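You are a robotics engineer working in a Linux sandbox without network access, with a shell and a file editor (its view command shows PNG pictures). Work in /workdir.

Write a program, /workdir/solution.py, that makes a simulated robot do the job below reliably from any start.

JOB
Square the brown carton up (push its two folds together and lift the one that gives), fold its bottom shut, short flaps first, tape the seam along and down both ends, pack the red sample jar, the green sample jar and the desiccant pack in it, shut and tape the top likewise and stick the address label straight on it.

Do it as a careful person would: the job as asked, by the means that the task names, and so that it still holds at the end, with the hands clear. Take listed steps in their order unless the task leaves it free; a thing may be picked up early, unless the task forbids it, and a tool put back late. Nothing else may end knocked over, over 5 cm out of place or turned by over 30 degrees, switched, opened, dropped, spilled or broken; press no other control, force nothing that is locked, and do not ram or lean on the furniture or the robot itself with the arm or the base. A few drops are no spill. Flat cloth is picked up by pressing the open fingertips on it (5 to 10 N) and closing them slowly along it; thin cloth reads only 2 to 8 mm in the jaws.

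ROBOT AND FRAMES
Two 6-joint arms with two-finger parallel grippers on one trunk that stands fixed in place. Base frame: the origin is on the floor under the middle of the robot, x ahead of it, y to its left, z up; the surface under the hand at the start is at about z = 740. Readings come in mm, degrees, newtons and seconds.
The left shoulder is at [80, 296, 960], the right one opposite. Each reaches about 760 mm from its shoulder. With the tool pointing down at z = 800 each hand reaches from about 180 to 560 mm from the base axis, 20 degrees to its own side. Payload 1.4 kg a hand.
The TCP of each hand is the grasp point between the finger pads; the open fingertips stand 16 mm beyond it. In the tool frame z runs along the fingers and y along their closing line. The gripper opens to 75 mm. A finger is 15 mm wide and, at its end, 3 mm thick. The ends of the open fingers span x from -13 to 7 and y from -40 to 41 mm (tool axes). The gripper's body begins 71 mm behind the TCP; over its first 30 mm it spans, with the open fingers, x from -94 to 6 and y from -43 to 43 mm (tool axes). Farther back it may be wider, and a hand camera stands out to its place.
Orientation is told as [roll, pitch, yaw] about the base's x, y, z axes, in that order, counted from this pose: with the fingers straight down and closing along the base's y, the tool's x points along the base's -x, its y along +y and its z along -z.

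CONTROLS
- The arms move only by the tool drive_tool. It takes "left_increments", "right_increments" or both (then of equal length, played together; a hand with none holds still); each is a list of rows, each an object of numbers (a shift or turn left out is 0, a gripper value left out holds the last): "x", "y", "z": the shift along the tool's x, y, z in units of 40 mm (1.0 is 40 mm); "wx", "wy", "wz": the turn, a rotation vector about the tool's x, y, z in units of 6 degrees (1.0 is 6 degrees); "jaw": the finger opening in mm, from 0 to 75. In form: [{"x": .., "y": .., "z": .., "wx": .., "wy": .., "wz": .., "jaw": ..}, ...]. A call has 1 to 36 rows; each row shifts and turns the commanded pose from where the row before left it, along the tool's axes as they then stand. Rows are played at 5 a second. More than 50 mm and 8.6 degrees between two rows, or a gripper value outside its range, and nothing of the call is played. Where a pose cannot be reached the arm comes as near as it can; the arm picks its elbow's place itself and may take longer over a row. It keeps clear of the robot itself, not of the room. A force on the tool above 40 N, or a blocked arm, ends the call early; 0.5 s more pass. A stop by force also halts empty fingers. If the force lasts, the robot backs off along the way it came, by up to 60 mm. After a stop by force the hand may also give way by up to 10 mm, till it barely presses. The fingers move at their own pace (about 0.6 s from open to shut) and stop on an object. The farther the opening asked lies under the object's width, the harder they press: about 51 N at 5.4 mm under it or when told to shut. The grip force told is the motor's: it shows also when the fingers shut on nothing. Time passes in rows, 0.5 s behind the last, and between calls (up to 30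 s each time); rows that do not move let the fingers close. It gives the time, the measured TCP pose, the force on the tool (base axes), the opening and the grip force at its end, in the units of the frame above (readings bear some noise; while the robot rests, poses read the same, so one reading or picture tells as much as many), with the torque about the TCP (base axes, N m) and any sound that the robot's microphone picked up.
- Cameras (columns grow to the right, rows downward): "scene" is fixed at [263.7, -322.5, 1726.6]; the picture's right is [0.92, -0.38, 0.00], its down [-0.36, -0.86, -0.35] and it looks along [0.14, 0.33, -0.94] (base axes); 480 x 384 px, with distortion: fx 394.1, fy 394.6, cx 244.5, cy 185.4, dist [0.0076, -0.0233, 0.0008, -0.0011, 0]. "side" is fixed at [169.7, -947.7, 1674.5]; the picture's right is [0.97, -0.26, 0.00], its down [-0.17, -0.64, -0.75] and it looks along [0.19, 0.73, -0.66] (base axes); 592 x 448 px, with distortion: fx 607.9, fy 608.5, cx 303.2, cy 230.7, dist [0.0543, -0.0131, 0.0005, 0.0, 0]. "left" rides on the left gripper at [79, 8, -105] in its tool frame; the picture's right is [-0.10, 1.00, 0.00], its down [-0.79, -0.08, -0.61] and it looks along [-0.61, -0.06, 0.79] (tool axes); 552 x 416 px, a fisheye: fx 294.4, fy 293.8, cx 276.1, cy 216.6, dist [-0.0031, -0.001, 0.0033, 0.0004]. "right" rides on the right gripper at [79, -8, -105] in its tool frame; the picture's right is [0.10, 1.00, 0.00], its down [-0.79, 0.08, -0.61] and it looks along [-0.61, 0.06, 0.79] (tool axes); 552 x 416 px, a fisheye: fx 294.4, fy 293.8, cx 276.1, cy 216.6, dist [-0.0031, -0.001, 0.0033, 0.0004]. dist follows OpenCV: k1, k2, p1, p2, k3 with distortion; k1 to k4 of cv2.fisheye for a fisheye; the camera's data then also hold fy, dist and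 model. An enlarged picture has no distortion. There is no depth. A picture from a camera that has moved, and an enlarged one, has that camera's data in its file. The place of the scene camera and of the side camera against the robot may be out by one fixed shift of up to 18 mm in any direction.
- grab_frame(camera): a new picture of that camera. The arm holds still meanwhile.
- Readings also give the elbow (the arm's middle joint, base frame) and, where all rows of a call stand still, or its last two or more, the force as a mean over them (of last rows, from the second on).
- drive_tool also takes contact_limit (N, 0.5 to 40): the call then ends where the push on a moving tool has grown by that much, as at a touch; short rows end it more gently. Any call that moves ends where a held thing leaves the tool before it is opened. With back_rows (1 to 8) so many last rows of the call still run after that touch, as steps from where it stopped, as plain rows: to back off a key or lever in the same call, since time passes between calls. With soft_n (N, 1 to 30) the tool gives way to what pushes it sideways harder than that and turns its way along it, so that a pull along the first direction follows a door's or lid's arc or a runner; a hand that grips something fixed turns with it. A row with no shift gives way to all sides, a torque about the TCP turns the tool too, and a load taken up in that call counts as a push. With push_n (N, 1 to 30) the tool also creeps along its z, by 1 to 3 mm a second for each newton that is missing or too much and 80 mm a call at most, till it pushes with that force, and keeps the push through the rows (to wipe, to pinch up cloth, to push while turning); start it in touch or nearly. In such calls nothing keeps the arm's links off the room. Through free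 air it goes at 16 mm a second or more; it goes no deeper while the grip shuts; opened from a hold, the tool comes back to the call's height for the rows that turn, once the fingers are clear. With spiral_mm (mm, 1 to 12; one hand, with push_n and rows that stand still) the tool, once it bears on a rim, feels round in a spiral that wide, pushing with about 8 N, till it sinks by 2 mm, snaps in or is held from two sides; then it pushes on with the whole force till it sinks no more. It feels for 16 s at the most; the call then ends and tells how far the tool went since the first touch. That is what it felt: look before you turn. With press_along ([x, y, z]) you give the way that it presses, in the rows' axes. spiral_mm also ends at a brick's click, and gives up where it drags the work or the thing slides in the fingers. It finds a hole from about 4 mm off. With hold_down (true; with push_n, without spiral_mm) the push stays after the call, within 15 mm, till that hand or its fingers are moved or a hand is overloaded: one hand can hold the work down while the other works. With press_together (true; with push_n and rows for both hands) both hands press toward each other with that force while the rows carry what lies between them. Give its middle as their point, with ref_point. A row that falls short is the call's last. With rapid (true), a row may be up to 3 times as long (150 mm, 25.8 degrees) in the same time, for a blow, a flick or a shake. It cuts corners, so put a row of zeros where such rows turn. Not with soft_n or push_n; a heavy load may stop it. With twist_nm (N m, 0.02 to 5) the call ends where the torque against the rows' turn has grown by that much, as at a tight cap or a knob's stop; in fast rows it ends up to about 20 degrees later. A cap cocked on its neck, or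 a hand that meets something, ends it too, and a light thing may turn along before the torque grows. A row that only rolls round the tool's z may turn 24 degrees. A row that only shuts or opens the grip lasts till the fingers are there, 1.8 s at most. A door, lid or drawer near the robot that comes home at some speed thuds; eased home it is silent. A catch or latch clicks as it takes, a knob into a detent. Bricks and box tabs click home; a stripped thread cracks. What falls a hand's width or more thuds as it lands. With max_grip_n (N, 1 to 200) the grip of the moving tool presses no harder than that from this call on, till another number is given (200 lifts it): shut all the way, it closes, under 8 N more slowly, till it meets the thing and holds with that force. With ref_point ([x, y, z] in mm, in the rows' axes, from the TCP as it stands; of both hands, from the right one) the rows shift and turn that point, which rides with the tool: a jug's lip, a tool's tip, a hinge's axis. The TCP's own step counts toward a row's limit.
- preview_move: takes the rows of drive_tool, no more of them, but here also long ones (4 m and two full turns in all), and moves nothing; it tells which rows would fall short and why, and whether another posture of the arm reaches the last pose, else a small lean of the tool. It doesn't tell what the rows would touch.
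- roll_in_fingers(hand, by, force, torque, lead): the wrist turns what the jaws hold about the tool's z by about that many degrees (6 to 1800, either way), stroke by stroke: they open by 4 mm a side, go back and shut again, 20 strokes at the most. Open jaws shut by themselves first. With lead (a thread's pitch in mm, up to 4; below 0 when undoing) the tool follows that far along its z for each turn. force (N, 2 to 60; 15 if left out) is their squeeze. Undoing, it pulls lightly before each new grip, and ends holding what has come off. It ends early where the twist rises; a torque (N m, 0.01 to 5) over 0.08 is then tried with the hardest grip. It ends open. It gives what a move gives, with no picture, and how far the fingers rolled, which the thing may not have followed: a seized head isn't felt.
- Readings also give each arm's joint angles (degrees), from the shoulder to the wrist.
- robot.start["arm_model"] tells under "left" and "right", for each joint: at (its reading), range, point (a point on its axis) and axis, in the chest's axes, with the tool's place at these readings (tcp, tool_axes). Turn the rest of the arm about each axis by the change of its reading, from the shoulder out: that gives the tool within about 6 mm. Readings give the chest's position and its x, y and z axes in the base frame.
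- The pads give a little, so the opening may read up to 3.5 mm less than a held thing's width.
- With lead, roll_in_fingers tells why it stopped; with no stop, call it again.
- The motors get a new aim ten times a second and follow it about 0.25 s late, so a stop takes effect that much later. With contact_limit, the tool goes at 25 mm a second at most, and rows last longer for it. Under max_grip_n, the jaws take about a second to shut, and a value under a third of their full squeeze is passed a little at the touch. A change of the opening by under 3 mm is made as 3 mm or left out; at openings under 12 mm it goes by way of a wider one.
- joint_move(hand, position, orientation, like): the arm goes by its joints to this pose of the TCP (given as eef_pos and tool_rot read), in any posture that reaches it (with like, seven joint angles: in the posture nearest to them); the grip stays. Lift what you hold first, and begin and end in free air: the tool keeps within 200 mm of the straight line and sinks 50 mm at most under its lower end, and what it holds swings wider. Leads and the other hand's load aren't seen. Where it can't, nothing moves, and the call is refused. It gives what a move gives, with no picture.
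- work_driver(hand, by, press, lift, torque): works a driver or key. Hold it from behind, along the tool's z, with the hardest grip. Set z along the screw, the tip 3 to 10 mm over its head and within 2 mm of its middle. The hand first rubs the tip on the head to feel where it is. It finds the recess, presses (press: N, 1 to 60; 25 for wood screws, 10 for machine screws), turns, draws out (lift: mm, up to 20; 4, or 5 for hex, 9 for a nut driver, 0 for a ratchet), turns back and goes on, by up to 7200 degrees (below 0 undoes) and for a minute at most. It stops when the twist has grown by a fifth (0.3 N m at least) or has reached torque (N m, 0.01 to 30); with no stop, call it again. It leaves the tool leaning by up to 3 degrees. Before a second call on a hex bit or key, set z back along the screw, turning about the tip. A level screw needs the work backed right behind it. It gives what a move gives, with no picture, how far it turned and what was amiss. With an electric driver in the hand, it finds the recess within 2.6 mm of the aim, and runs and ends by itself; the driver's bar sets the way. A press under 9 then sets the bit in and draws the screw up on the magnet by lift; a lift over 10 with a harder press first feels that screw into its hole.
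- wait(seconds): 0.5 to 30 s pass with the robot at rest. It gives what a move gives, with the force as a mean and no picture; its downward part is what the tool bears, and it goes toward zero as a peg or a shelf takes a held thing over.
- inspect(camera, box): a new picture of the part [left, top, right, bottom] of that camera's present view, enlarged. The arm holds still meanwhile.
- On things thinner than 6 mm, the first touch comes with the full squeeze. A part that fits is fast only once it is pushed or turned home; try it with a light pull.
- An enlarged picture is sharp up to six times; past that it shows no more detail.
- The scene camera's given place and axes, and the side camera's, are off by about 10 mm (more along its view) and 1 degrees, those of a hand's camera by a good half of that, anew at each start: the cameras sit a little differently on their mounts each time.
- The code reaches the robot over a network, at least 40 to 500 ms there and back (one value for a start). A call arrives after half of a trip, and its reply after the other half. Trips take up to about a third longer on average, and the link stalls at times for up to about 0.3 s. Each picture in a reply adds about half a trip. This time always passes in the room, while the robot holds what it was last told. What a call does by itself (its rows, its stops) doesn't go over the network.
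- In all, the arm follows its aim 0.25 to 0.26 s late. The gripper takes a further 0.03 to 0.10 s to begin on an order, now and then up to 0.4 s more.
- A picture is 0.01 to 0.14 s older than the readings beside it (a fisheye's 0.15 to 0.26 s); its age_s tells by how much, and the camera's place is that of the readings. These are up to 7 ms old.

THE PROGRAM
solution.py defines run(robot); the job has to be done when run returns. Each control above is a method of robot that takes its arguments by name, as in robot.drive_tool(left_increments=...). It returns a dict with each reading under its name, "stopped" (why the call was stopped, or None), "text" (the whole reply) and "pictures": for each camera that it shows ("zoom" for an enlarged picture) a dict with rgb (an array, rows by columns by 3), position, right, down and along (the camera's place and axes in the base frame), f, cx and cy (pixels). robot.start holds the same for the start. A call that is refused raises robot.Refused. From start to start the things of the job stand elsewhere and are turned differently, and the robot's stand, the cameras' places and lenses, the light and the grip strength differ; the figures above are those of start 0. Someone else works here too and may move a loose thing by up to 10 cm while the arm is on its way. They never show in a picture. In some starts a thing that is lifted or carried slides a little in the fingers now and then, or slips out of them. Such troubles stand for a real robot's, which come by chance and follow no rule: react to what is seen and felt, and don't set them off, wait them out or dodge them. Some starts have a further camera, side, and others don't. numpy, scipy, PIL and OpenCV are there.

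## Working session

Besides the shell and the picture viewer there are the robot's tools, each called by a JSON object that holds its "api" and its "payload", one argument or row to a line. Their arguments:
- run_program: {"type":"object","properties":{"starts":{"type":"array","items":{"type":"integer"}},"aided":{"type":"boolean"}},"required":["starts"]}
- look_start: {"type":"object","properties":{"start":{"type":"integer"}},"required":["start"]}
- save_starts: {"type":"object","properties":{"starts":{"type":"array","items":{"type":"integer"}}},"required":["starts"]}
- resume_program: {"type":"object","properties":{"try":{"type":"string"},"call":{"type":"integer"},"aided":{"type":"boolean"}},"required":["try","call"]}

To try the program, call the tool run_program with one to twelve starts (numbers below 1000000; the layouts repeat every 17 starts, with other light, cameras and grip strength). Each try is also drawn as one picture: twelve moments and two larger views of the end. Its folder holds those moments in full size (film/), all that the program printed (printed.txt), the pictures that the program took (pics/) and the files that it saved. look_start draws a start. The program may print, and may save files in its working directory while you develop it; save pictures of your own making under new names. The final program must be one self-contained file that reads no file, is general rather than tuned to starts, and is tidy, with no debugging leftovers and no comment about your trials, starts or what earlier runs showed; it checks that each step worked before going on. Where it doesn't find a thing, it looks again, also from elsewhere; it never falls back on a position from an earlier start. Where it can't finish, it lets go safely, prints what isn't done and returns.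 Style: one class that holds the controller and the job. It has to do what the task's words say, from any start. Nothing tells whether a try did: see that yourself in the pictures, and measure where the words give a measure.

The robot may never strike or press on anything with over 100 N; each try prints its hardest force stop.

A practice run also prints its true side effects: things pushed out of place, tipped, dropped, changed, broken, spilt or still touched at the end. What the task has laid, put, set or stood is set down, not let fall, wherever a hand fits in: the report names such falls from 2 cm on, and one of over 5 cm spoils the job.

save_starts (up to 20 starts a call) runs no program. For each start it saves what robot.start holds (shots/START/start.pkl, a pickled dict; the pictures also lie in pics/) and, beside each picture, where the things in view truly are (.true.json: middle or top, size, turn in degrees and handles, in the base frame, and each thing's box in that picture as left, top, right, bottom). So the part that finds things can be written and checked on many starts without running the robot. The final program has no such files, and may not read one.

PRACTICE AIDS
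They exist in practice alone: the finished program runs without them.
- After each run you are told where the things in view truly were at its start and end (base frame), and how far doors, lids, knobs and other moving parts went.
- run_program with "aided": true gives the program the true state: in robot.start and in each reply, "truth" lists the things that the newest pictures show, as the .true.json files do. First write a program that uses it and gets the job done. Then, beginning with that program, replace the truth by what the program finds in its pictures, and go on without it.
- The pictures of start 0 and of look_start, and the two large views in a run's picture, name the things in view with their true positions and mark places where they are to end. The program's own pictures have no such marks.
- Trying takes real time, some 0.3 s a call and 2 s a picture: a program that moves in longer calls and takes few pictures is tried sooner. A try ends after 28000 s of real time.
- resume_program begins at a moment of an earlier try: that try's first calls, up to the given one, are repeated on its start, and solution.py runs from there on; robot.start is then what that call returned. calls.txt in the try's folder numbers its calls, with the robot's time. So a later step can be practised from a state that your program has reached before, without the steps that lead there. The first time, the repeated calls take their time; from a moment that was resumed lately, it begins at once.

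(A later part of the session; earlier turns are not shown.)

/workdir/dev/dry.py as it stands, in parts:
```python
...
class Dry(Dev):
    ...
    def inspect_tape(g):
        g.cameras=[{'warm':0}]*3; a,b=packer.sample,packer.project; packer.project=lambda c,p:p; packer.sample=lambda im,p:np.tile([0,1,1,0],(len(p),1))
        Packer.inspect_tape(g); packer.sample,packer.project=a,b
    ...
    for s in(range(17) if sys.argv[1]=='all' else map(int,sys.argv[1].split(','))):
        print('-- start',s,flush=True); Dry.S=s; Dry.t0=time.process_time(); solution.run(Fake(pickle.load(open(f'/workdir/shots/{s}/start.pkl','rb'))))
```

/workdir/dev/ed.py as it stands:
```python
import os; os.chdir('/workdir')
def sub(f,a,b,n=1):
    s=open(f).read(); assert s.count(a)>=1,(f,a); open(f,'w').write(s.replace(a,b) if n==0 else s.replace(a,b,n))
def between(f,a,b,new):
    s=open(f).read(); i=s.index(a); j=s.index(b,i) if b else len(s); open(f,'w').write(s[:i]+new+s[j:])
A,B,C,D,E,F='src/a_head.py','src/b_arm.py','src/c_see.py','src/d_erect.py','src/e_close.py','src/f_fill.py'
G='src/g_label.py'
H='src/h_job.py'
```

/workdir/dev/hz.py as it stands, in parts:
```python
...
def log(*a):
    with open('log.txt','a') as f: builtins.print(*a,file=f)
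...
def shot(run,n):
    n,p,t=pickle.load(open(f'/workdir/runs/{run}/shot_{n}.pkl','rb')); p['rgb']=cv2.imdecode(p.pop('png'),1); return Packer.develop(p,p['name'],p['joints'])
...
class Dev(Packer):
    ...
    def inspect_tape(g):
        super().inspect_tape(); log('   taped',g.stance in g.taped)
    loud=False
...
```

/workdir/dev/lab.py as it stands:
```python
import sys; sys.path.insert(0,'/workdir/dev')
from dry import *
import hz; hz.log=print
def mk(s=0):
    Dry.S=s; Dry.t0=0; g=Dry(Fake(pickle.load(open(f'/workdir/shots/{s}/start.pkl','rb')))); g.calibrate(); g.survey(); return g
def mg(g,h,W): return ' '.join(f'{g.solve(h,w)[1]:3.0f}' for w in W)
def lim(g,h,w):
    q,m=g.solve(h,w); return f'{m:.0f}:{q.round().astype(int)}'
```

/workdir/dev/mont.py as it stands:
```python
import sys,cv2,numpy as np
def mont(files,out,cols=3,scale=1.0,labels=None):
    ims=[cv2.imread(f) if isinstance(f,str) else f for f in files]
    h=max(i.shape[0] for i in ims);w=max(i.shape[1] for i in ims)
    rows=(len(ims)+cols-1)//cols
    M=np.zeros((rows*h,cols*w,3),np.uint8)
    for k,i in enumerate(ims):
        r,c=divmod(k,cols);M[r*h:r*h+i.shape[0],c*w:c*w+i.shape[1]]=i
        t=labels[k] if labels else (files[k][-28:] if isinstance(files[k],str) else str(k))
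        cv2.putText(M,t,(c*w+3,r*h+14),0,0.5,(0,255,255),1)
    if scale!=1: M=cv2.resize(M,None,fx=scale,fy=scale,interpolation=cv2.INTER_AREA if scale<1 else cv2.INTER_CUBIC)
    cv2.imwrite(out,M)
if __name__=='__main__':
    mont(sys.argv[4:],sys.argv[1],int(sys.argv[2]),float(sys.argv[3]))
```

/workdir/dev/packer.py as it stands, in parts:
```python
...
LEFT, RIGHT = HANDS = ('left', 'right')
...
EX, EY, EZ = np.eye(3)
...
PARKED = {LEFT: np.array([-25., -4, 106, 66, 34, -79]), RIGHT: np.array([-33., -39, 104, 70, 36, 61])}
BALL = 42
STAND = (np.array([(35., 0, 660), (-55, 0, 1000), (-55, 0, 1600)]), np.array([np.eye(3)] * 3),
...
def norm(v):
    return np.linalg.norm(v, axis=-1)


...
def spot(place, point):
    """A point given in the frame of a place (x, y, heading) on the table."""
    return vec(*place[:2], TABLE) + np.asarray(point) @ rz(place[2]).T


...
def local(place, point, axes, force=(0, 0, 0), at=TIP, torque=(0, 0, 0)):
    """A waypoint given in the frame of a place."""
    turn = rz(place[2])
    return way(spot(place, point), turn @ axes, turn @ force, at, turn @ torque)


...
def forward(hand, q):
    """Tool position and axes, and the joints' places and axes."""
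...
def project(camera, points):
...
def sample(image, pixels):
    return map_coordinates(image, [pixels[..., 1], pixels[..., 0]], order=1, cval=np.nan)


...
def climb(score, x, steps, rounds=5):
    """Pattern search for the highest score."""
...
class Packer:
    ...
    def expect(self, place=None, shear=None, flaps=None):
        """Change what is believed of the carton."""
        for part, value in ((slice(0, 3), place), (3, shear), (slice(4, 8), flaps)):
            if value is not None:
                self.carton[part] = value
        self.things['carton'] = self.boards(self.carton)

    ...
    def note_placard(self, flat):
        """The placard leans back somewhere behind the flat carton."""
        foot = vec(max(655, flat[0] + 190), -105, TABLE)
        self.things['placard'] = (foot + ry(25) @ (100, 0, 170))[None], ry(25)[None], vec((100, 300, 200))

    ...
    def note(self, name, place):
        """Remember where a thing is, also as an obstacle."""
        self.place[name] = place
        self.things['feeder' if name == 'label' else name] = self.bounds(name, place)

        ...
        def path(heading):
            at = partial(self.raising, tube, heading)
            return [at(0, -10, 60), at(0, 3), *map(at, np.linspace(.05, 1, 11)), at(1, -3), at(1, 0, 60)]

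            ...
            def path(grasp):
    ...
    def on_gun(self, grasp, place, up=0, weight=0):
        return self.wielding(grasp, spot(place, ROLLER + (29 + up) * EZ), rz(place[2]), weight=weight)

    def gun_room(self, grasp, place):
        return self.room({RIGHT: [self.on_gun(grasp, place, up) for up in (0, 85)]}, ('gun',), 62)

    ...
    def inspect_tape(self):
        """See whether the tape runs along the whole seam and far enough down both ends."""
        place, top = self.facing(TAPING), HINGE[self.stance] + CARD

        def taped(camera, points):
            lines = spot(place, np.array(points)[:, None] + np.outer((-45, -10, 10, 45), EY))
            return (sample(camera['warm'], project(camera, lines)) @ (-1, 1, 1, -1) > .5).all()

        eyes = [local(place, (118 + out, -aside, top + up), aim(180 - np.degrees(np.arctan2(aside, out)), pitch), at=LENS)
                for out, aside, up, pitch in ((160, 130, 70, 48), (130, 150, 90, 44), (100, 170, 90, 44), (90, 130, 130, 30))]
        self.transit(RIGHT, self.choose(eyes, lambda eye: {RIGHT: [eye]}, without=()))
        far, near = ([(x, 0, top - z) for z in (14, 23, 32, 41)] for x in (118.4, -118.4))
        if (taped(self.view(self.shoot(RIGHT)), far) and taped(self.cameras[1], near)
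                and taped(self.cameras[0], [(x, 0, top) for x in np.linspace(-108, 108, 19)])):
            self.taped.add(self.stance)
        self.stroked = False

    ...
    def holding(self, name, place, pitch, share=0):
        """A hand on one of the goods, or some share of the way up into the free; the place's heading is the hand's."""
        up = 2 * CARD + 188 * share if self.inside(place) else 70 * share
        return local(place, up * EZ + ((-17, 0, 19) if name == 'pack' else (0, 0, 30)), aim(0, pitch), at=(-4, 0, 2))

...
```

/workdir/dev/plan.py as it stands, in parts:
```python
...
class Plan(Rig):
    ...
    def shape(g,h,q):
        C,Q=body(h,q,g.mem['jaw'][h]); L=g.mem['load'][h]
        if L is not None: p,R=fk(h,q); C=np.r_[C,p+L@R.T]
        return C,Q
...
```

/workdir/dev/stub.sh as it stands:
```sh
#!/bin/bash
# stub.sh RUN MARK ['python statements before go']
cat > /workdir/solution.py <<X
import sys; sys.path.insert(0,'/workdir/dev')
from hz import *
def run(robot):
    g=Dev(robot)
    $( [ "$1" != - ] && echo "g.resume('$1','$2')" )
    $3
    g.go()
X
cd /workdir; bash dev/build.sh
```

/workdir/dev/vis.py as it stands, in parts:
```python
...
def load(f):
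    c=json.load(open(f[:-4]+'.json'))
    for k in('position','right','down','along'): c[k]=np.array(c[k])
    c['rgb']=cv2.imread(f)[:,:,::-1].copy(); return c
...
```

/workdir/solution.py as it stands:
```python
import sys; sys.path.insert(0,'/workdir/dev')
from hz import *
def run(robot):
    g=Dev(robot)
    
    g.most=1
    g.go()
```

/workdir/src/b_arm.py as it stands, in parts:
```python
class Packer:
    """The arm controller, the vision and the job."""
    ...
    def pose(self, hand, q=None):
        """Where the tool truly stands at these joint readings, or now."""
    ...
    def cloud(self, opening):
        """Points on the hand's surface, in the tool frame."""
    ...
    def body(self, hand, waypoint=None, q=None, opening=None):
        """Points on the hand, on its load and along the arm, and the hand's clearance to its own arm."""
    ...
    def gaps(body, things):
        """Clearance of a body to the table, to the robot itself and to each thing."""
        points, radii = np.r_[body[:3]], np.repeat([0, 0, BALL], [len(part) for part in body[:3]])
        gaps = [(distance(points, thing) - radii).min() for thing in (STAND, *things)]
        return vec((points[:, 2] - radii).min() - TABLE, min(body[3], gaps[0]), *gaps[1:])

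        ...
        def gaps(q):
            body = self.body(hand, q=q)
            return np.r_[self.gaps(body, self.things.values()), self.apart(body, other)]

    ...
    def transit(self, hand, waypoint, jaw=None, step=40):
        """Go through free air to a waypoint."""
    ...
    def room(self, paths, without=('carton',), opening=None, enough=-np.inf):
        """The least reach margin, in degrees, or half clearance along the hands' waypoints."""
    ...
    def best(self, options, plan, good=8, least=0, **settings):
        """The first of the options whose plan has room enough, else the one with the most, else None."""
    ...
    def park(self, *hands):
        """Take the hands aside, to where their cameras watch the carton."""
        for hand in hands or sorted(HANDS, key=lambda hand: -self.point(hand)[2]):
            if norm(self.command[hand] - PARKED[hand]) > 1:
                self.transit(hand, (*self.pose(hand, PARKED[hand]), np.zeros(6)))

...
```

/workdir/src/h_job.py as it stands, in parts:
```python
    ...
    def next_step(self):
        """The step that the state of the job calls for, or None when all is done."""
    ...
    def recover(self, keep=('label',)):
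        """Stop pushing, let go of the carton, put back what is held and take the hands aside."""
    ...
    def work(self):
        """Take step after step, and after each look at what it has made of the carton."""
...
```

```bash
cd /workdir; cat > /tmp/t2.py <<'E'
from lab import *
g=mk(0); del g.things['gun']; g.note('gun',vec(360,-599,25))
res={}
for stance in (INVERTED,UPRIGHT):
  for home in ((455,-130),(455,-190)):
    g.stance=stance; g.expect((*home,-35),90,[90]*4); place=g.carton[:3]; top=HINGE[stance]+CARD
    for out,aside,up,hd,pitch in product((90,120,150),(60,110,160),(80,120,160),(60,90,120),(0,15,30,45)):
        w=local(place,(118+out,-aside,top+up),aim(hd,pitch),at=LENS)
        eye=w[0]+w[1]@LENS; t=spot(place,(118,0,top-28)); d=(t-eye)@w[1]@ry(-37.7)
        lat,ver=np.degrees(np.arctan2(d[1],d[2])),np.degrees(np.arctan2(d[0],d[2]))
        inc=np.degrees(np.arccos(out/norm(t-eye)))
        ok=abs(lat)<38 and 5<ver<32
        r=g.room({RIGHT:[w]},without=()) if ok else -9
        res.setdefault((out,aside,up,hd,pitch),[]).append((r,inc,lat,ver))
L=[(min(x[0] for x in v),k,v[0][1:]) for k,v in res.items()]
for r,k,v in sorted([l for l in L if l[0]>4],key=lambda l:l[2][0])[:20]: print(round(r),k,np.round(v))
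E
cd dev; PYTHONPATH=/workdir/dev python3 /tmp/t2.py
```

```text
Traceback (most recent call last):
  File "/tmp/t2.py", line 1, in <module>
    from lab import *
  File "/workdir/dev/lab.py", line 2, in <module>
    from dry import *
  File "/workdir/dev/dry.py", line 3, in <module>
    import hz,packer
  File "/workdir/dev/hz.py", line 4, in <module>
    from packer import *
  File "/workdir/dev/packer.py", line 14, in <module>
    import cv2
ModuleNotFoundError: No module named 'cv2'
```

```bash
cd /workdir; sed -i '1i import sys; sys.path.insert(0,"/workdir/dev")' /tmp/t2.py; python3 /tmp/t2.py
```

```text
(no output)
```

```bash
cd /workdir; cat >> /tmp/t2.py <<'E'
print(sorted(L)[-5:])
for k in ((120,110,120,90,30),(120,110,120,60,30),(90,60,160,60,0)):
    out,aside,up,hd,pitch=k
    w=local(place,(118+out,-aside,top+up),aim(hd,pitch),at=LENS); print(k,lim(g,RIGHT,w),g.gaps(g.body(RIGHT,w),g.things.values()).round(),list(g.things),res[k][-1])
E
python3 /tmp/t2.py
```

```text
[(-9, (150, 160, 160, 90, 45), (np.float64(58.71666511732372), np.float64(39.403344488731584), np.float64(42.300095666263296))), (-9, (150, 160, 160, 120, 0), (np.float64(58.71666511732372), np.float64(10.12861549419843), np.float64(-10.942604577977415))), (-9, (150, 160, 160, 120, 15), (np.float64(58.71666511732372), np.float64(9.972662071800597), np.float64(4.057395422022594))), (-9, (150, 160, 160, 120, 45), (np.float64(58.71666511732372), np.float64(11.953417936497285), np.float64(34.057395422022594))), (np.float64(-6.648052769089645), (90, 160, 80, 90, 45), (np.float64(65.00377823785539), np.float64(27.56288287827417), np.float64(26.719349989826455)))]
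(120, 110, 120, 90, 30) -51:[ -5  69  14  80  64 -57] [144.  58. 795.  67. 395. 529. 464. 569.  57. 144.] ['wall', 'placard', 'feeder', 'red', 'green', 'pack', 'carton', 'gun'] (np.float64(-50.549659876106375), np.float64(56.94580955004468), np.float64(37.22821943121777), np.float64(31.078672506215586))
(120, 110, 120, 60, 30) -65:[ -8  70  14  69  74 -29] [140.  58. 831.  44. 438. 532. 513. 622.  99. 137.] ['wall', 'placard', 'feeder', 'red', 'green', 'pack', 'carton', 'gun'] (-9, np.float64(56.945809550044686), np.float64(60.8093681701305), np.float64(54.298453680237415))
(90, 60, 160, 60, 0) -133:[ -1  72  14  93  90 -26] [109.  58. 795.  74. 368. 516. 436. 544.   2. 124.] ['wall', 'placard', 'feeder', 'red', 'green', 'pack', 'carton', 'gun'] (-9, np.float64(65.4841559254664), np.float64(35.20189797539489), np.float64(35.57934147884606))
```

```bash
cd /workdir; cat > /tmp/t2.py <<'E'
import sys; sys.path.insert(0,"/workdir/dev")
from lab import *
g=mk(0); g.note('gun',vec(420,-480,25)); g.note_placard((400,0)); rng=np.random.default_rng(0)
cases=[]
for stance in (INVERTED,UPRIGHT):
  for home in ((455,-130),(455,-190),(480,-130)):
    g.stance=stance; g.expect((*home,-35),90,[90]*4); place=g.carton[:3].copy(); top=HINGE[stance]+CARD
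    cases.append((g.things['carton'],spot(place,[(118,y,top-z) for y in (-45,45) for z in (10,45)])))
n=rz(-35)@EX; other=g.body(LEFT)
def score(q,show=False):
    p,R=forward(RIGHT,q)[:2]; eye=p+R@LENS; L=R@ry(-37.7); s=[]
    for c,T in cases:
        d=(T-eye)@L; lat,ver=np.degrees(np.arctan2(d[:,1],d[:,2])),np.degrees(np.arctan2(d[:,0],d[:,2]))
        inc=np.degrees(np.arccos((eye-T)@n/norm(T-eye))); s.append(min(42-abs(lat).max(),ver.min()-3,35-ver.max(),75-inc.max()))
        if show: print(lat.round(),ver.round(),inc.round(),norm(T-eye).round())
    s=min(s)
    if s<-25 and not show: return s-50
    gp=g.gaps(g.body(RIGHT,q=q,opening=75),[g.things['placard'],g.things['gun'],*[c for c,T in cases]])
    if show: print(gp.round(),eye.round())
    return min(s,(gp.min()-25)/2,(q-JOINT_LOW).min()-4,(JOINT_HIGH-q).min()-4,q[2]-24)
Q=rng.uniform([-60,0,22,-88,2,-118],[60,80,110,88,178,118],(40000,6)); S=[score(q) for q in Q]
out=[climb(score,Q[i],[6]*6) for i in np.argsort(S)[-12:]]
out.sort(key=lambda o:-o[1])
for q,s in out[:6]: print(q.round(),round(s,1))
score(out[0][0],True)
E
python3 /tmp/t2.py
```

```text
[-49.  69.  51.  78.  22. 106.] 6.1
[ -38.   49.   61.   65.   16. -108.] 5.2
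[-49.  72.  47.  79.  18.  99.] 5.1
[ -39.   43.   51.   70.   25. -109.] 4.4
[-33.  37.  76.  42.  22. -91.] 3.8
[-35.  30. 107.  -7.  11. -74.] 3.3
[-36. -31. -35. -31.] [20. 17. 27. 23.] [60. 60. 65. 65.] [414. 421. 492. 499.]
[-34. -29. -33. -29.] [20. 16. 27. 23.] [61. 61. 66. 67.] [355. 364. 434. 441.]
[-34. -30. -33. -29.] [24. 20. 29. 26.] [63. 64. 68. 68.] [416. 424. 497. 503.]
[-27. -23. -27. -23.] [13. 11. 20. 17.] [61. 62. 66. 66.] [434. 447. 509. 521.]
[-24. -19. -24. -20.] [12.  9. 19. 17.] [62. 64. 67. 68.] [378. 393. 453. 466.]
[-25. -21. -25. -22.] [16. 14. 22. 20.] [64. 65. 68. 69.] [436. 449. 514. 525.]
[ 45.  58. 224.  40. 250. 190. 251. 254. 195. 255.] [ 496. -641.  986.]
```

```bash
cd /workdir; sed -i 's/return min(s,(gp.min()-25)\/2,/return min(s,(gp.min()-25)\/2,(gp[0]-85)\/2,/; s/for home in ((455,-130),(455,-190),(480,-130))/for home in ((455,-130),(455,-170),(470,-130))/' /tmp/t2.py; python3 /tmp/t2.py; cat > /tmp/t3.py <<'E'
import sys; sys.path.insert(0,"/workdir/dev")
from lab import *
for s in range(17):
    g=mk(s); print(s,g.home,g.place['gun'].round(),g.place['label'].round(),g.carton[:3].round(),round(g.near_edge))
E
python3 /tmp/t3.py
```

```text
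[ -32.   42.   49.   71.   32. -101.] 5.9
[ -16.   30.   62.   62.   45. -108.] 5.5
[-46.  63.  53.  78.  22.  98.] 5.0
[-49.  61.  55.  70.  22. 106.] 4.8
[-31.  37.  77.  42.  22. -91.] 4.1
[-34.  30. 110. -14.  10. -67.] 4.0
[27. 30. 21. 23.] [ 9. 14.  9. 13.] [60. 61. 65. 66.] [373. 385. 449. 459.]
[28. 31. 20. 23.] [11. 17. 11. 15.] [61. 62. 66. 67.] [335. 348. 411. 422.]
[25. 28. 19. 21.] [10. 15. 10. 14.] [62. 63. 67. 68.] [374. 386. 452. 461.]
[32. 35. 25. 27.] [20. 25. 18. 22.] [62. 63. 67. 67.] [403. 420. 474. 489.]
[34. 36. 25. 27.] [24. 29. 20. 24.] [63. 65. 68. 69.] [368. 387. 438. 454.]
[30. 33. 23. 25.] [21. 26. 19. 22.] [64. 65. 68. 69.] [404. 421. 476. 491.]
[178.  58. 186. 194. 196. 161. 194. 238. 210. 236.] [ 506. -590. 1025.]
0 [ 455. -130.] [ 347. -519.   10.] [527. 190.   0.] [ 412. -150.    0.] 257
1 [ 455. -130.] [ 454. -568.   10.] [571. 132.  11.] [ 519. -199.    1.] 282
2 [ 455. -130.] [ 508. -616.   25.] [703.  62. -33.] [ 523. -288.   17.] 332
3 [ 455. -130.] [ 329. -522.    0.] [514. 126. -22.] [ 416. -207.  -41.] 181
4 [ 455. -130.] [ 451. -540.   10.] [614. 110.  14.] [ 516. -171.   -4.] 338
5 [ 455. -130.] [ 397. -569.   10.] [577. 140.   0.] [ 462. -200.    0.] 272
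6 [ 455. -130.] [ 478. -559.   10.] [574. 134.   2.] [ 543. -190.   24.] 266
7 [ 455. -160.] [ 358. -624.   10.] [577.  40.   0.] [ 423. -255.    0.] 275
8 [ 455. -130.] [ 333. -545.   10.] [598. 135.  28.] [ 398. -176.   17.] 207
9 [ 455. -130.] [ 431. -648.   10.] [582.  83.  16.] [ 496. -279.   -5.] 333
10 [ 455. -130.] [ 378. -419.    2.] [459. 185.  -7.] [ 347. -118.    2.] 200
11 [ 455. -130.] [ 447. -569.   10.] [627. 140.   0.] [ 512. -200.    0.] 327
12 [ 455. -140.] [ 384. -557.   15.] [569.  68. -19.] [ 542. -165.   83.] 311
13 [ 455. -130.] [ 447. -669.   10.] [627.  40.   0.] [ 512. -300.    0.] 372
14 [ 455. -130.] [ 426. -484.   10.] [673. 240.  -7.] [ 491. -115.   -3.] 341
15 [ 455. -130.] [ 395. -538.   10.] [538. 218.  -1.] [ 460. -169.   34.] 234
16 [ 455. -130.] [ 447. -619.   10.] [627.  90.   0.] [ 512. -250.    0.] 326
```

```bash
cd /workdir; python3 - <<'E'
import sys; sys.path.insert(0,'/workdir/dev')
from ed import *
sub(A,"BALL = 42","LOOKOUT = np.array([-32., 42, 49, 71, 32, -101])\nBALL = 42")
between(E,"        eyes = [local","        far, near =","        self.transit(RIGHT, (*self.pose(RIGHT, LOOKOUT), np.zeros(6)))\n")
sub(E,"""            lines = spot(place, np.array(points)[:, None] + np.outer((-45, -10, 10, 45), EY))
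            return (sample(camera['warm'], project(camera, lines)) @ (-1, 1, 1, -1) > .5).all()
""","""            lines = spot(place, np.array(points)[:, None] + np.outer((-50, -8, 8, 50), EY))
            return (sample(camera['warm'], project(camera, lines)) @ (-1, 1, 1, -1) > .4).all()
""")
sub('dev/hz.py',"        super().inspect_tape(); log('   taped',g.stance in g.taped)","""        import packer; a=packer.sample
        def f(im,px):
            v=a(im,px)
            if v.shape[1:]==(4,): log('   tape',(v@(-1,1,1,-1)*50).round().astype(int))
            return v
        packer.sample=f
        try: super().inspect_tape()
        finally: packer.sample=a""")
E
bash dev/stub.sh - - "g.most=1"; timeout 570 python3 dev/dry.py all > /tmp/dry.txt 2>&1; grep -v "OFFSET\|'hh'\|'hl'" /tmp/dry.txt | tr '\n' ' ' | sed 's/-- start/\n-- start/g; s/  */ /g; s/\. / /g' | cut -c1-900
```

```text
-- start 0 gun [ 347 -519 10.] [ 360 -599 25.] drag [ 412 -150 0.] [ 430 -185 0.] tight open_tube 1139 {'r:gun': 3} tight open_tube 1143 {'r:gun': 3} carry red right 45 [300 237 60.] [ 515.4 -169.2 -33 ] carry green left 25 [424 189 0.] [317.1 20 45 ] carry green right 10 [317.1 20 60 ] [ 467.6 -138.2 -33 ] carry pack left 10 [430 304 6.] [ 297.1 20 -120 ] carry pack right 30 [297.1 20 60 ] [455 -68 90.] tight tape 1454 {'r:placard': 1} tight stick_label 1679 {'lh': 11} #286 TROUBLE the left hand cannot reach [ 465 -183 886.] smooth_label:1696 transit:497 #289 TROUBLE the left hand cannot reach [ 465 -183 886.] smooth_label:1696 transit:497 halted == end call 289 t=901 cpu=22 
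-- start 1 carry red left 10 [323 -84 0.] [341.8 300 0 ] carry pack left 10 [395 102 -1.] [501.8 280 60 ] drag [ 519.4 -199 1 ] [ 445 -200 0.] gun [ 454.4 -568 10 ] [ 480 -608 35.] carry red right 45 [341.8 300 60 ] [ 515.4 -169.2 -33 ] tight carry 1572 {'ha': 12} tight carry 1578 {'ha': 10} carry green left 10 [394 214 0.] [341.8 60 30 ] carry green right 10 [341.8 60 30 ] [ 467.6 -138.2 -33 ] carry pack left 10 [501.8 280 60 ] [321.8 60 60 ] carry pack right 30 [321.8 60 60 ] [455 -68 90.] tight overbend 1301 {'l:feeder': 1} tight overbend 1302 {'l:feeder': -9} tight fold_far 1322 {'l:feeder': 2} tight stick_label 1679 {'lh': 11} #303 TROUBLE the left hand cannot reach [ 465 -183 886.] smooth_label:1696 transit:497 #306 TROUBLE the left hand cannot reach [ 465 -183 886.] smooth_label:1696 transit:497 halted == end call 306 t=940 cpu=21 
-- start 2 carry green left 10 [451 72 0.] [392.5 220 0 ] carry pack left 25 [564 8 -51.] [512.5 240 60 ] drag [ 523.4 -287.5 17 ] [ 445 -200 0.] gun [ 508 -616 25.] [ 482.5 -596 35 ] #96 TROUBLE the right hand cannot reach [ 508 -616 854.] tape:1428 ready_gun:1422 shift_gun:51 shift_gun:1396 take_gun:50 take_gun:1361 transit:497 gun [ 508 -616 25.] [ 482.5 -596 35 ] #102 TROUBLE the right hand cannot reach [ 508 -616 854.] tape:1428 ready_gun:1422 shift_gun:51 shift_gun:1396 take_gun:50 take_gun:1361 transit:497 halted == end call 102 t=287 cpu=7 
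-- start 3 gun [ 329 -522 0.] [ 340 -682 25.] drag [ 415.5 -207.4 -41 ] [ 415.5 -207.4 -20.5] drag [ 415.5 -207.4 -20.5] [ 430 -260 0.] tight open_tube 1143 {'l:pack': -4, 'r:gun': 2} tight open_tube 1150 {'l:pack': -3} tight open_tube 1151 {'l:pack': -4} tight roll_quarter 1515 {'l:feeder': -5} carry red right 45 [260 90 90.] [ 515.4 -169.2 -33 ] carry green left 10 [371 293 0.] [280 -20 45.] carry green right 10 [280 -20 60.] [ 467.6 -138.2 -33 ] carry pack right 30 [374 79 29.] [455 -68 90.] tight overbend 1301 {'l:feeder': 1} tight overbend 1302 {'l:feeder': -26} tight overbend 1302 {'l:feeder': 2} tight tape 1454 {'r:placard': 1} tight stick_label 1679 {'lh': 11} #281 TROUBLE the left hand cannot reach [ 465 -183 886.] smooth_label:1696 transit:497 #284 TROUBLE the left hand cannot reach [ 465 -183 886.] smooth_label:1696 transit:497 halted == end call 284 t=900 cpu=27 
-- start 4 carry green left 10 [410 79 -30.] [378.4 260 0 ] drag [ 515.8 -170.7 -4.1] [ 445 -185 0.] tight open_tube 1143 {'l:pack': -2} tight open_tube 1150 {'l:pack': 0} tight open_tube 1151 {'l:pack': -2} tight lock_tube 1174 {'l:pack': 1} gun [ 450.8 -539.7 10 ] [ 468.4 -579.7 35 ] carry red right 45 [494 137 30.] [ 515.4 -169.2 -33 ] carry green right 40 [378.4 260 60 ] [ 378.4 -320 0 ] carry green right 10 [ 378.4 -320 0 ] [ 467.6 -138.2 -33 ] carry pack right 30 [395 160 4.] [455 -68 90.] tight stick_label 1679 {'lh': 5} #285 TROUBLE the left hand cannot reach [ 465 -183 886.] smooth_label:1696 transit:497 #288 TROUBLE the left hand cannot reach [ 465 -183 886.] smooth_label:1696 transit:497 halted == end call 288 t=890 cpu=20 
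-- start 5 carry green left 10 [355 51 0.] [551.9 280 0 ] drag [ 462 -200 0.] [ 445 -200 0.] tight open_tube 1139 {'r:gun': 2} tight open_tube 1143 {'r:gun': 3} gun [ 397 -569 10.] [ 420 -609 35.] carry red left 10 [456 249 -30.] [311.9 20 60 ] carry red right 45 [311.9 20 60 ] [ 515.4 -169.2 -33 ] carry green left 10 [551.9 280 0 ] [311.9 20 60 ] carry green right 10 [311.9 20 60 ] [ 467.6 -138.2 -33 ] carry pack right 30 [314 248 79.] [455 -68 90.] tight overbend 1301 {'l:feeder': 1} tight overbend 1302 {'l:feeder': -12} tight tape 1454 {'r:placard': 1} tight stick_label 1679 {'lh': 11} #294 TROUBLE the left hand cannot reach [ 465 -183 886.] smooth_label:1696 transit:497 #297 TROUBLE the left hand cannot reach [ 465 -183 886.] smooth_label:1696 transit:497 halted == end call 297 t=909 cpu=18 
-- start 6 carry red left 10 [423 61 0.] [445.9 240 -30 ] drag [ 542.5 -190.1 24 ] [ 445 -200 0.] tight open_tube 1151 {'l:pack': -2} gun [ 477.5 -559.1 10 ] [ 480 -599.1 35 ] carry red right 45 [445.9 240 60 ] [ 515.4 -169.2 -33 ] carry green left 10 [309 303 0.] [325.9 40 60 ] carry green right 10 [325.9 40 60 ] [ 467.6 -138.2 -33 ] carry pack left 10 [393 156 -22.] [305.9 40 60 ] carry pack right 30 [305.9 40 60 ] [455 -68 90.] tight overbend 1301 {'l:feeder': 1} tight overbend 1302 {'l:feeder': -10} tight fold_far 1322 {'l:feeder': 2} tight stick_label 1679 {'lh': 11} #293 TROUBLE the left hand cannot reach [ 465 -183 886.] smooth_label:1696 transit:497 #296 TROUBLE the left hand cannot reach [ 465 -183 886.] smooth_label:1696 transit:497 halted == end call 296 t=916 cpu=17 
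-- start 7 carry red left 10 [315 -5 0.] [315 160 0.] tight open_tube 1139 {'r:gun': -3} tight open_tube 1143 {'r:gun': -6} tight open_tube 1151 {'l:green': 1} tight lock_tube 1174 {'l:self': 1} gun [ 358 -624 10.] [ 380 -664 35.] #91 TROUBLE the left hand cannot reach [ 385 -111 1037.] tape:1444 approach:548 transit:497 #97 TROUBLE the left hand cannot reach [ 385 -111 1037.] tape:1444 approach:548 transit:497 halted == end call 97 t=268 cpu=3 
-- start 8 carry green right 25 [345 167 30.] [ 280 -440 30.] carry pack left 10 [444 124 -79.] [320 260 60.] drag [ 398.4 -175.5 17 ] [ 445 -170 0.] tight open_tube 1139 {'r:gun': 0} tight open_tube 1143 {'r:gun': -5} gun [ 333.4 -544.5 10 ] [ 360 -584.5 35 ] carry red left 10 [476 290 0.] [340 40 45.] carry red right 45 [340 40 -30.] [ 515.4 -169.2 -33 ] carry green right 10 [ 280 -440 30.] [ 467.6 -138.2 -33 ] carry pack right 30 [320 260 60.] [455 -68 90.] tight overbend 1301 {'l:feeder': 2} tight tape 1454 {'r:placard': 1} tight stick_label 1679 {'lh': 5} #294 TROUBLE the left hand cannot reach [ 465 -183 886.] smooth_label:1696 transit:497 #297 TROUBLE the left hand cannot reach [ 465 -183 886.] smooth_label:1696 transit:497 halted == end call 297 t=910 cpu=14 
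-- start 9 carry red left 10 [371 117 0.] [372.9 240 0 ] carry pack left 10 [428 -8 50.] [552.9 240 60 ] drag [ 496 -278.7 -5 ] [ 445 -200 0.] gun [ 431 -647.7 10 ] [ 422.9 -667.7 25 ] carry red right 45 [372.9 240 30 ] [ 515.4 -169.2 -33 ] carry green left 10 [448 181 0.] [372.9 60 60 ] carry green right 10 [372.9 60 60 ] [ 467.6 -138.2 -33 ] carry pack left 10 [552.9 240 60 ] [372.9 80 30 ] carry pack right 30 [372.9 80 30 ] [455 -68 90.] tight overbend 1301 {'l:feeder': -1} tight overbend 1302 {'l:feeder': -10} tight fold_far 1322 {'l:feeder': 2} #289 TROUBLE no posture fits stick_label:1658 take_label:1640 choose:536 require:52 #295 TROUBLE no posture fits stick_label:1658 take_label:1640 choose:536 require:52 halted == end call 295 t=900 cpu=16 
-- start 10 gun [ 378 -419 2.] [ 480 -539 10.] drag [ 346.8 -118 2 ] [ 430 -215 0.] tight open_tube 1143 {'l:feeder': 0} #38 TROUBLE no free way for the left hand lock_tube:1173 transit:500 route:491 #55 TROUBLE no free way for the left hand lock_tube:1173 transit:500 route:491 halted == end call 55 t=141 cpu=11 
-- start 11 drag [ 512 -200 0.] [ 445 -200 0.] tight open_tube 1140 {'l:red': 2} tight open_tube 1143 {'l:red': -3, 'l:green': -7} tight open_tube 1150 {'l:red': -1, 'l:green': 1} tight open_tube 1151 {'l:red': -7, 'l:green': 0} tight lock_tube 1174 {'l:green': -14} gun [ 447 -569 10.] [ 476.9 -609 35 ] tight roll_quarter 1523 {'l:red': -1} carry red left 10 [366 53 60.] [486.9 80 0 ] carry red right 45 [486.9 80 0 ] [ 515.4 -169.2 -33 ] carry green left 10 [372 137 0.] [366.9 60 60 ] carry green right 10 [366.9 60 60 ] [ 467.6 -138.2 -33 ] carry pack left 10 [530 259 -42.] [366.9 80 30 ] carry pack right 30 [366.9 80 30 ] [455 -68 90.] tight stick_label 1679 {'lh': 11} #294 TROUBLE the left hand cannot reach [ 465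 -183 886.] smooth_label:1696 transit:497 #297 TROUBLE the left hand cannot reach [ 465 -183 886.] smooth_label:1696 transit:497 halted == end call 297 t=916 cpu=18 
-- start 12 gun [ 384 -557 15.] [ 400.9 -617 25 ] carry green left 10 [405 54 -30.] [490.9 220 0 ] drag [ 542.4 -164.7 83 ] [ 542.4 -200 83 ] drag [ 542.4 -200 83 ] [ 430 -200 0.] drag [ 481.5 -200 38 ] [ 430 -200 38.] drag [ 430 -200 38.] [ 430 -200 0.] tight open_tube 1143 {'l:pack': -3} tight open_tube 1150 {'l:pack': -3} tight open_tube 1151 {'l:pack': -6} tight lock_tube 1174 {'l:pack': 3} carry red right 45 [401 271 45.] [ 515.4 -179.2 -33 ] tight carry 1572 {'ha': 11} tight carry 1578 {'ha': 8} carry green left 10 [490.9 220 0 ] [350.9 40 45 ] carry green right 10 [350.9 40 45 ] [ 467.6 -148.2 -33 ] carry pack right 30 [381 156 82.] [455 -78 90.] tight overbend 1301 {'l:feeder': 1} tight overbend 1302 {'l:feeder': -14} tight fold_far 1322 {'l:feeder': 2} tight overbend 1302 {'l:feeder': 0} tight stick_label 1679 {'lh': 12} #303 TROUBLE the left hand cannot reach [ 465 -193 886.] s
-- start 13 carry green left 10 [409 80 0.] [411.5 200 0 ] drag [ 512 -300 0.] [ 445 -300 0.] drag [ 445 -300 0.] [ 445 -215 0.] tight open_tube 1139 {'l:pack': 1} tight open_tube 1143 {'l:pack': -1} gun [ 447 -669 10.] [ 421.5 -669 25 ] #155 TROUBLE there is no free spot for the red pack:1618 put_aside:1606 #161 TROUBLE there is no free spot for the red pack:1618 put_aside:1606 halted == end call 161 t=494 cpu=9 
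-- start 14 carry red left 10 [450 153 0.] [381 380 0.] drag [ 491.1 -114.8 -2.9] [ 445 -125 0.] tight open_tube 1139 {'r:gun': 1} gun [ 426.1 -483.8 10 ] [ 431 -523.8 35 ] carry red left 10 [381 380 0.] [381 80 0.] carry red right 45 [381 80 0.] [ 515.4 -169.2 -33 ] carry green left 10 [495 326 0.] [381 80 0.] carry green right 10 [381 80 0.] [ 467.6 -138.2 -33 ] carry pack left 10 [417 257 -98.] [381 80 30.] carry pack right 30 [381 80 30.] [455 -68 90.] tight stick_label 1679 {'lh': 11} #302 TROUBLE the left hand cannot reach [ 465 -183 886.] smooth_label:1696 transit:497 #305 TROUBLE the left hand cannot reach [ 465 -183 886.] smooth_label:1696 transit:497 halted == end call 305 t=924 cpu=17 
-- start 15 carry red left 10 [335 162 0.] [340 240 0.] carry pack right 25 [476 100 27.] [ 320 -440 60.] drag [ 459.7 -169.3 34 ] [ 445 -170 0.] tight open_tube 1139 {'r:gun': 2} tight open_tube 1143 {'r:gun': 1} gun [ 394.7 -538.3 10 ] [ 420 -578.3 35 ] carry red right 45 [340 240 30.] [ 515.4 -169.2 -33 ] carry green left 25 [440 202 0.] [300 20 45.] carry green right 10 [300 20 60.] [ 467.6 -138.2 -33 ] carry pack right 30 [ 320 -440 60.] [455 -68 90.] tight tape 1454 {'r:placard': 1} tight stick_label 1679 {'lh': 11} #292 TROUBLE the left hand cannot reach [ 465 -183 886.] smooth_label:1696 transit:497 #295 TROUBLE the left hand cannot reach [ 465 -183 886.] smooth_label:1696 transit:497 halted == end call 295 t=905 cpu=19 
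-- start 16 carry red left 10 [367 44 0.] [365.5 260 0 ] drag [ 512 -250 0.] [ 445 -200 0.] gun [ 447 -619 10.] [ 435.5 -639 25 ] carry red right 45 [365.5 260 30 ] [ 515.4 -169.2 -33 ] carry green left 10 [420 181 0.] [365.5 60 60 ] carry green right 10 [365.5 60 60 ] [ 467.6 -138.2 -33 ] carry pack left 40 [524 170 40.] [385.5 80 30 ] carry pack right 30 [385.5 80 30 ] [455 -68 90.] tight stick_label 1679 {'lh': 5} #293 TROUBLE the left hand cannot reach [ 465 -183 886.] smooth_label:1696 transit:497 #296 TROUBLE the left hand cannot reach [ 465 -183 886.] smooth_label:1696 transit:497 halted == end call 296 t=911 cpu=19 
```

```bash
cd /workdir
cat > /tmp/t3.py <<'E'
import sys; sys.path.insert(0,"/workdir/dev")
from lab import *
print(pickle.load(open('/workdir/dev/guns.pkl','rb')).keys())
g=mk(2); pl=g.place['gun']
for pitch in (10,25,40,55):
  for sh in (0,-30,30):
    gr=(sh*EX,ry(-pitch)@DOWN); print('gun',pitch,sh,mg(g,RIGHT,[g.on_gun(gr,pl,up,w) for up,w in ((0,0),(20,4.3),(50,0),(85,0))]),round(g.gun_room(gr,pl)))
print('rev',mg(g,RIGHT,[g.on_gun(REVERSED,pl,up,w) for up,w in ((0,0),(20,4.3),(50,0),(85,0))]))
g=mk(13); print(g.place)
g.stance=UPRIGHT; g.expect((455,-130,-35),90,[0]*4); del g.things['green']
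for hand in HANDS:
  for pitch in (-10,0,10,25,40):
    print(hand,pitch,[round(g.room({hand:[g.holding('red',vec(*g.place['red'][:2],h),pitch,s) for s in (0,.5,1)]},('red',),68)) for h in range(-120,151,15)])
g=mk(7); g.stance=INVERTED
for y in (-130,-160,-190):
  for pitch in (32,40): print('astride',y,pitch,mg(g,LEFT,[local((455,y,-35),(-75,0,185+z),aim(0,pitch),-f*EZ) for z,f in ((100,0),(75,0),(50,0),(0,22))]))
E
python3 /tmp/t3.py
```

```text
dict_keys([0, 2, 3, 10, 12, 13])
gun 10 0 -15 -18 -23 -31 -31
gun 10 -30  -6  -7  -9 -17 -17
gun 10 30 -31 -33 -38 -46 -46
gun 25 0  15  13   8  -6 -6
gun 25 -30  27  24  19  11 11
gun 25 30   2  -5  -6 -13 -13
gun 40 0  41  38  36  28 28
gun 40 -30  45  43  41  35 29
gun 40 30  32  30  26  19 19
gun 55 0  37  32  37  37 24
gun 55 -30  36  30  36  36 24
gun 55 30  38  34  38  38 24
rev   3   3   3   3
{'label': array([627.,  40.,   0.]), 'red': array([628., -69.,  99.]), 'green': array([409.,  80., -90.]), 'pack': array([499.,  64., -16.]), 'gun': array([ 447., -669.,   10.])}
left -10 [-160, -180, -198, -212, -223, -229, -231, -227, -219, -207, -191, -172, -151, -130, -110, -93, -80, -72, -70]
left 0 [-156, -166, -175, -182, -188, -191, -192, -190, -186, -179, -171, -162, -151, -141, -132, -124, -118, -114, -113]
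left 10 [-153, -152, -152, -151, -151, -150, -150, -150, -151, -151, -152, -152, -153, -154, -155, -155, -155, -156, -156]
left 25 [-152, -134, -117, -104, -94, -88, -86, -90, -97, -109, -124, -141, -159, -176, -190, -202, -211, -215, -216]
left 40 [-154, -118, -85, -57, -38, -27, -24, -30, -45, -67, -98, -133, -168, -201, -227, -247, -262, -270, -271]
right -10 [-26, -43, -62, -83, -104, -123, -140, -153, -162, -167, -167, -162, -153, -139, -122, -103, -82, -61, -42]
right 0 [-59, -67, -76, -86, -96, -106, -114, -121, -126, -128, -128, -126, -121, -114, -105, -96, -85, -75, -66]
right 10 [-92, -92, -91, -91, -90, -89, -88, -88, -88, -87, -87, -88, -88, -88, -89, -90, -91, -91, -92]
right 25 [-142, -131, -117, -101, -83, -66, -50, -37, -28, -24, -24, -29, -38, -51, -67, -84, -102, -118, -132]
right 40 [-189, -170, -146, -115, -81, -45, -13, -8, -9, -14, -15, -14, -14, -14, -47, -82, -117, -147, -171]
astride -130 32  19  29  36  34
astride -130 40  39  45  51  45
astride -160 32  -6  14  27  30
astride -160 40  34  42  48  42
astride -190 32 -21  -7   6  24
astride -190 40  13  27  40  38
```

```bash
cd /workdir; cat > /tmp/t3.py <<'E'
import sys; sys.path.insert(0,"/workdir/dev")
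from lab import *
g=mk(13)
g.stance=UPRIGHT; g.expect((455,-130,-35),90,[0]*4); del g.things['green']; print(list(g.things))
for pitch in (32,40,50,60):
  for h in (0,15,30,45,60):
    W=[g.holding('red',vec(*g.place['red'][:2],h),pitch,s) for s in (0,1)]
    print(pitch,h,mg(g,RIGHT,W),np.min([g.gaps(g.body(RIGHT,w,opening=68),g.things.values()) for w in W],0).round())
E
python3 /tmp/t3.py; python3 dev/mont.py /tmp/m.png 2 1 shots/13/pics/*scene.png shots/2/pics/*scene.png
```

```text
['wall', 'placard', 'feeder', 'red', 'pack', 'gun', 'carton']
32 0   9  -6 [ 15.  58. 579.  66. -11.   8.  84. 432.  -2.]
32 15  15   6 [ 15.  58. 566.  55.  -7.   9.  78. 425. -10.]
32 30  15   5 [ 15.  58. 559.  47.  -5.   4.  78. 407. -15.]
32 45   9  -6 [ 15.  58. 557.  43.  -5.   3.  85. 375. -17.]
32 60  -6 -15 [ 15.  58. 562.  45.   5.   0.  86. 350. -19.]
40 0  38  30 [ 15.  58. 579.  65. -11.   8.  78. 432. -17.]
40 15  43  38 [ 15.  58. 570.  57.  -6.   9.  75. 423. -29.]
40 30  43  38 [ 15.  58. 565.  50.  -2.   4.  76. 404. -30.]
40 45  38  29 [ 15.  58. 566.  44.  -2.   2.  85. 371. -28.]
40 60  20  11 [ 15.  58. 571.  41.   6.   2.  89. 346. -28.]
50 0  55  53 [ 16.  58. 579.  65. -11.   8.  69. 432. -35.]
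50 15  59  57 [ 16.  58. 574.  57.  -3.   9.  70. 421. -33.]
50 30  59  57 [ 16.  58. 574.  50.   1.   4.  74. 403. -18.]
50 45  55  52 [ 16.  58. 578.  44.   3.   2.  85. 369. -16.]
50 60  44  41 [ 16.  58. 587.  41.  14.   3.  92. 343. -43.]
60 0  60  64 [ -7.  58. 579.  65. -10.   8.  61. 432. -40.]
60 15  60  70 [ -7.  58. 579.  57.  -2.   9.  66. 420. -16.]
60 30  60  70 [ -7.  58. 583.  50.   2.   4.  73. 403.  -1.]
60 45  60  64 [ -7.  58. 591.  44.   9.   4.  84. 369. -12.]
60 60  49  49 [ -7.  58. 603.  41.  18.   3.  94. 344. -42.]
```

View /tmp/m.png

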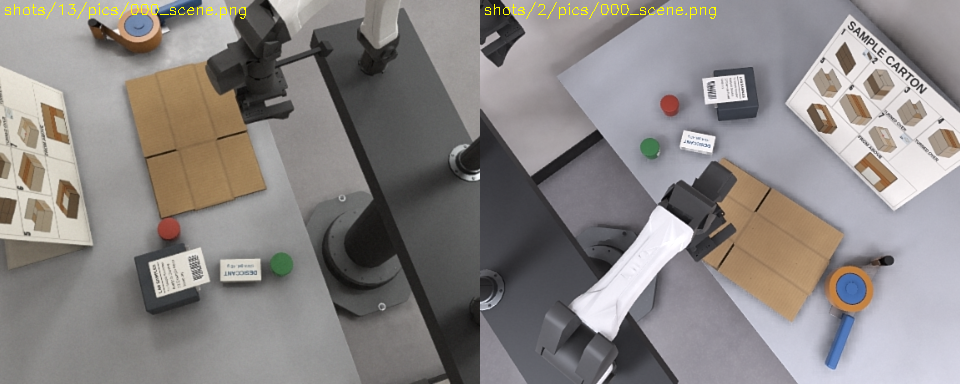

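```bash
cd /workdir; cat > /tmp/t3.py <<'E'
import sys; sys.path.insert(0,"/workdir/dev")
from lab import *
g=mk(0)
for n in ('red','green','pack','gun','feeder'): del g.things[n]
class Got(Exception): pass
def margin(step,stance,place,flaps):
    "least reach margin / own clearance over a step"
    g.stance=stance; g.expect(place,90,flaps); g.home=vec(*place[:2]); least=[99]
    def move(paths,**k):
        for h,p in paths.items():
            p=p if isinstance(p,list) else [p]
            least[0]=min(least[0],g.room({h:p},opening=0))
    g.move=move; g.approach=lambda w,j:move(w); g.park=lambda *a:0; g.grip=lambda *a,**k:0; g.bring_home=lambda h:0
    try: getattr(g,step)()
    except RuntimeError as e: return -9
    return round(least[0])
for stance in (INVERTED,UPRIGHT):
    print(stance,'short | far | near; cols y=-100..-250')
    for x in (380,410,440,470,500):
        print(x,' | '.join(' '.join(f'{margin(s,stance,(x,y,90),f):3d}' for y in range(-100,-251,-30)) for s,f in (('fold_short',[0]*4),('fold_far',[0,70,0,70]),('fold_near',[40,85,0,85]))))
E
python3 /tmp/t3.py
```

```text
inverted short | far | near; cols y=-100..-250
380  19  11  25  18  11   4 |   9  10  12  15  15  16 |  10  14  15  15  15  15
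410  20  12  27  20  13   6 |  10  12  13  14  15  15 |   9  12  16  18  18  18
440  19  12  29  22  15   8 |   7   9  11  12  13  14 |   7  11  14  17  20  23
470  18  11  29  22  15   8 |   3   6   8   9  10  11 |   6  10  13  16  19  21
500  16   9  29  22  13  -9 |  -6  -1   3   5   6  -6 |   5   8  11  14  17  20
upright short | far | near; cols y=-100..-250
380  14  21  13  29  21  14 |  -9  -6  -3   1   4   8 |  -9  -9  -9  -9  -9  -9
410   9   9  16   9  25  19 |  -3  -1   2   5   9  12 |  -4  -4  -4  -4  -4  -4
440  10  10  19  13  29  23 |   3   5   7  10  13  17 |   7  11  11  11  11  11
470   9  28  21  13  29  24 |   8  10  12  15  18  21 |   6  10  13  16  19  21
500   8  26  18  11  29   9 |  11  14  16  19  18   5 |   5   8  11  14  17  20
```

```bash
cd /workdir; cat > /tmp/t3.py <<'E'
import sys; sys.path.insert(0,"/workdir/dev")
from lab import *
g=mk(0)
for n in ('red','green','pack'): del g.things[n]
def play(paths,jaw=None):
    N=len(next(iter(paths.values()))); best=(99,)
    if sys._getframe(1).f_code.co_name=='move':
      for i in range(N):
        C=[g.body(h,q=paths[h][i] if h in paths else g.command[h]) for h in HANDS]
        D=cdist(C[0][0],np.r_[C[1][0],C[1][1]]); a,b=np.unravel_index(D.argmin(),D.shape)
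        if D.min()<best[0]: best=(round(D.min()),f'{i}/{N}',g.cloud(g.jaw[LEFT])[a].round(),np.r_[g.cloud(g.jaw[RIGHT]),GUN][b].round(),b>=len(C[1][0]),(C[0][0][a]-np.r_[C[1][0],C[1][1]][b]).round())
      f=sys._getframe(3)
      if best[0]<32: print(f.f_code.co_name,f.f_lineno,*best)
    Packer.play(g,paths,jaw)
g.play=play; g.fakew=22
for stance in (INVERTED,UPRIGHT):
  for step,place,fl in (('fold_short',(455,-160,90),[0]*4),('fold_far',(455,-160,90),[0,70,0,70]),('press_long',(455,-130,-35),[37,85,37,85]),('tape',(455,-130,-35),[48,85,48,85])):
    g.park(); g.stance=stance; g.expect(place,90,fl); g.home=vec(*place[:2]); getattr(g,step)()
E
python3 /tmp/t3.py | grep -v "OFFSET\| gun"
```

```text
roll_flap 1297 28 9/11 [-8. -3. 16.] [-100.   62.  -45.] False [ 7. 26. -8.]
tape 1461 20 3/15 [-100.  -48.  -45.] [100. -30.  20.] True [-19.   6.   3.]
tape 1467 18 6/10 [ 95. -22. -95.] [224. -32. -29.] True [ 2. 17.  3.]
tape 1469 22 2/7 [ 65. -22. -95.] [230. -43. -29.] True [ 9. 20. -4.]
tape 1473 18 12/13 [  6. -48. -71.] [224. -32. -29.] True [ 7. 14.  9.]
tape 1475 9 0/9 [  6. -48. -71.] [225.  -5. -20.] True [ 8.  4. -2.]
tape 1478 14 3/5 [ 95. -22. -95.] [181.  38. -29.] True [11.  9. -4.]
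roll_flap 1297 30 9/11 [-8. -3. 16.] [-100.   62.  -45.] False [ 8. 28. -8.]
tape 1461 15 4/16 [-100.  -48.  -45.] [100. -30.  20.] True [-13.   7.   3.]
tape 1467 19 6/10 [ 95. -22. -95.] [224. -32. -29.] True [-2. 18.  5.]
tape 1469 16 3/7 [  6. -48. -71.] [242. -22. -29.] True [15.  3. -6.]
tape 1473 14 12/13 [  2. -25. -32.] [242. -43. -29.] True [  4.   9. -10.]
tape 1475 7 0/9 [  6. -48. -71.] [225.  -5. -20.] True [-1.  7.  2.]
tape 1478 13 3/5 [ 95. -22. -95.] [181.  38. -29.] True [11.  6. -2.]
```

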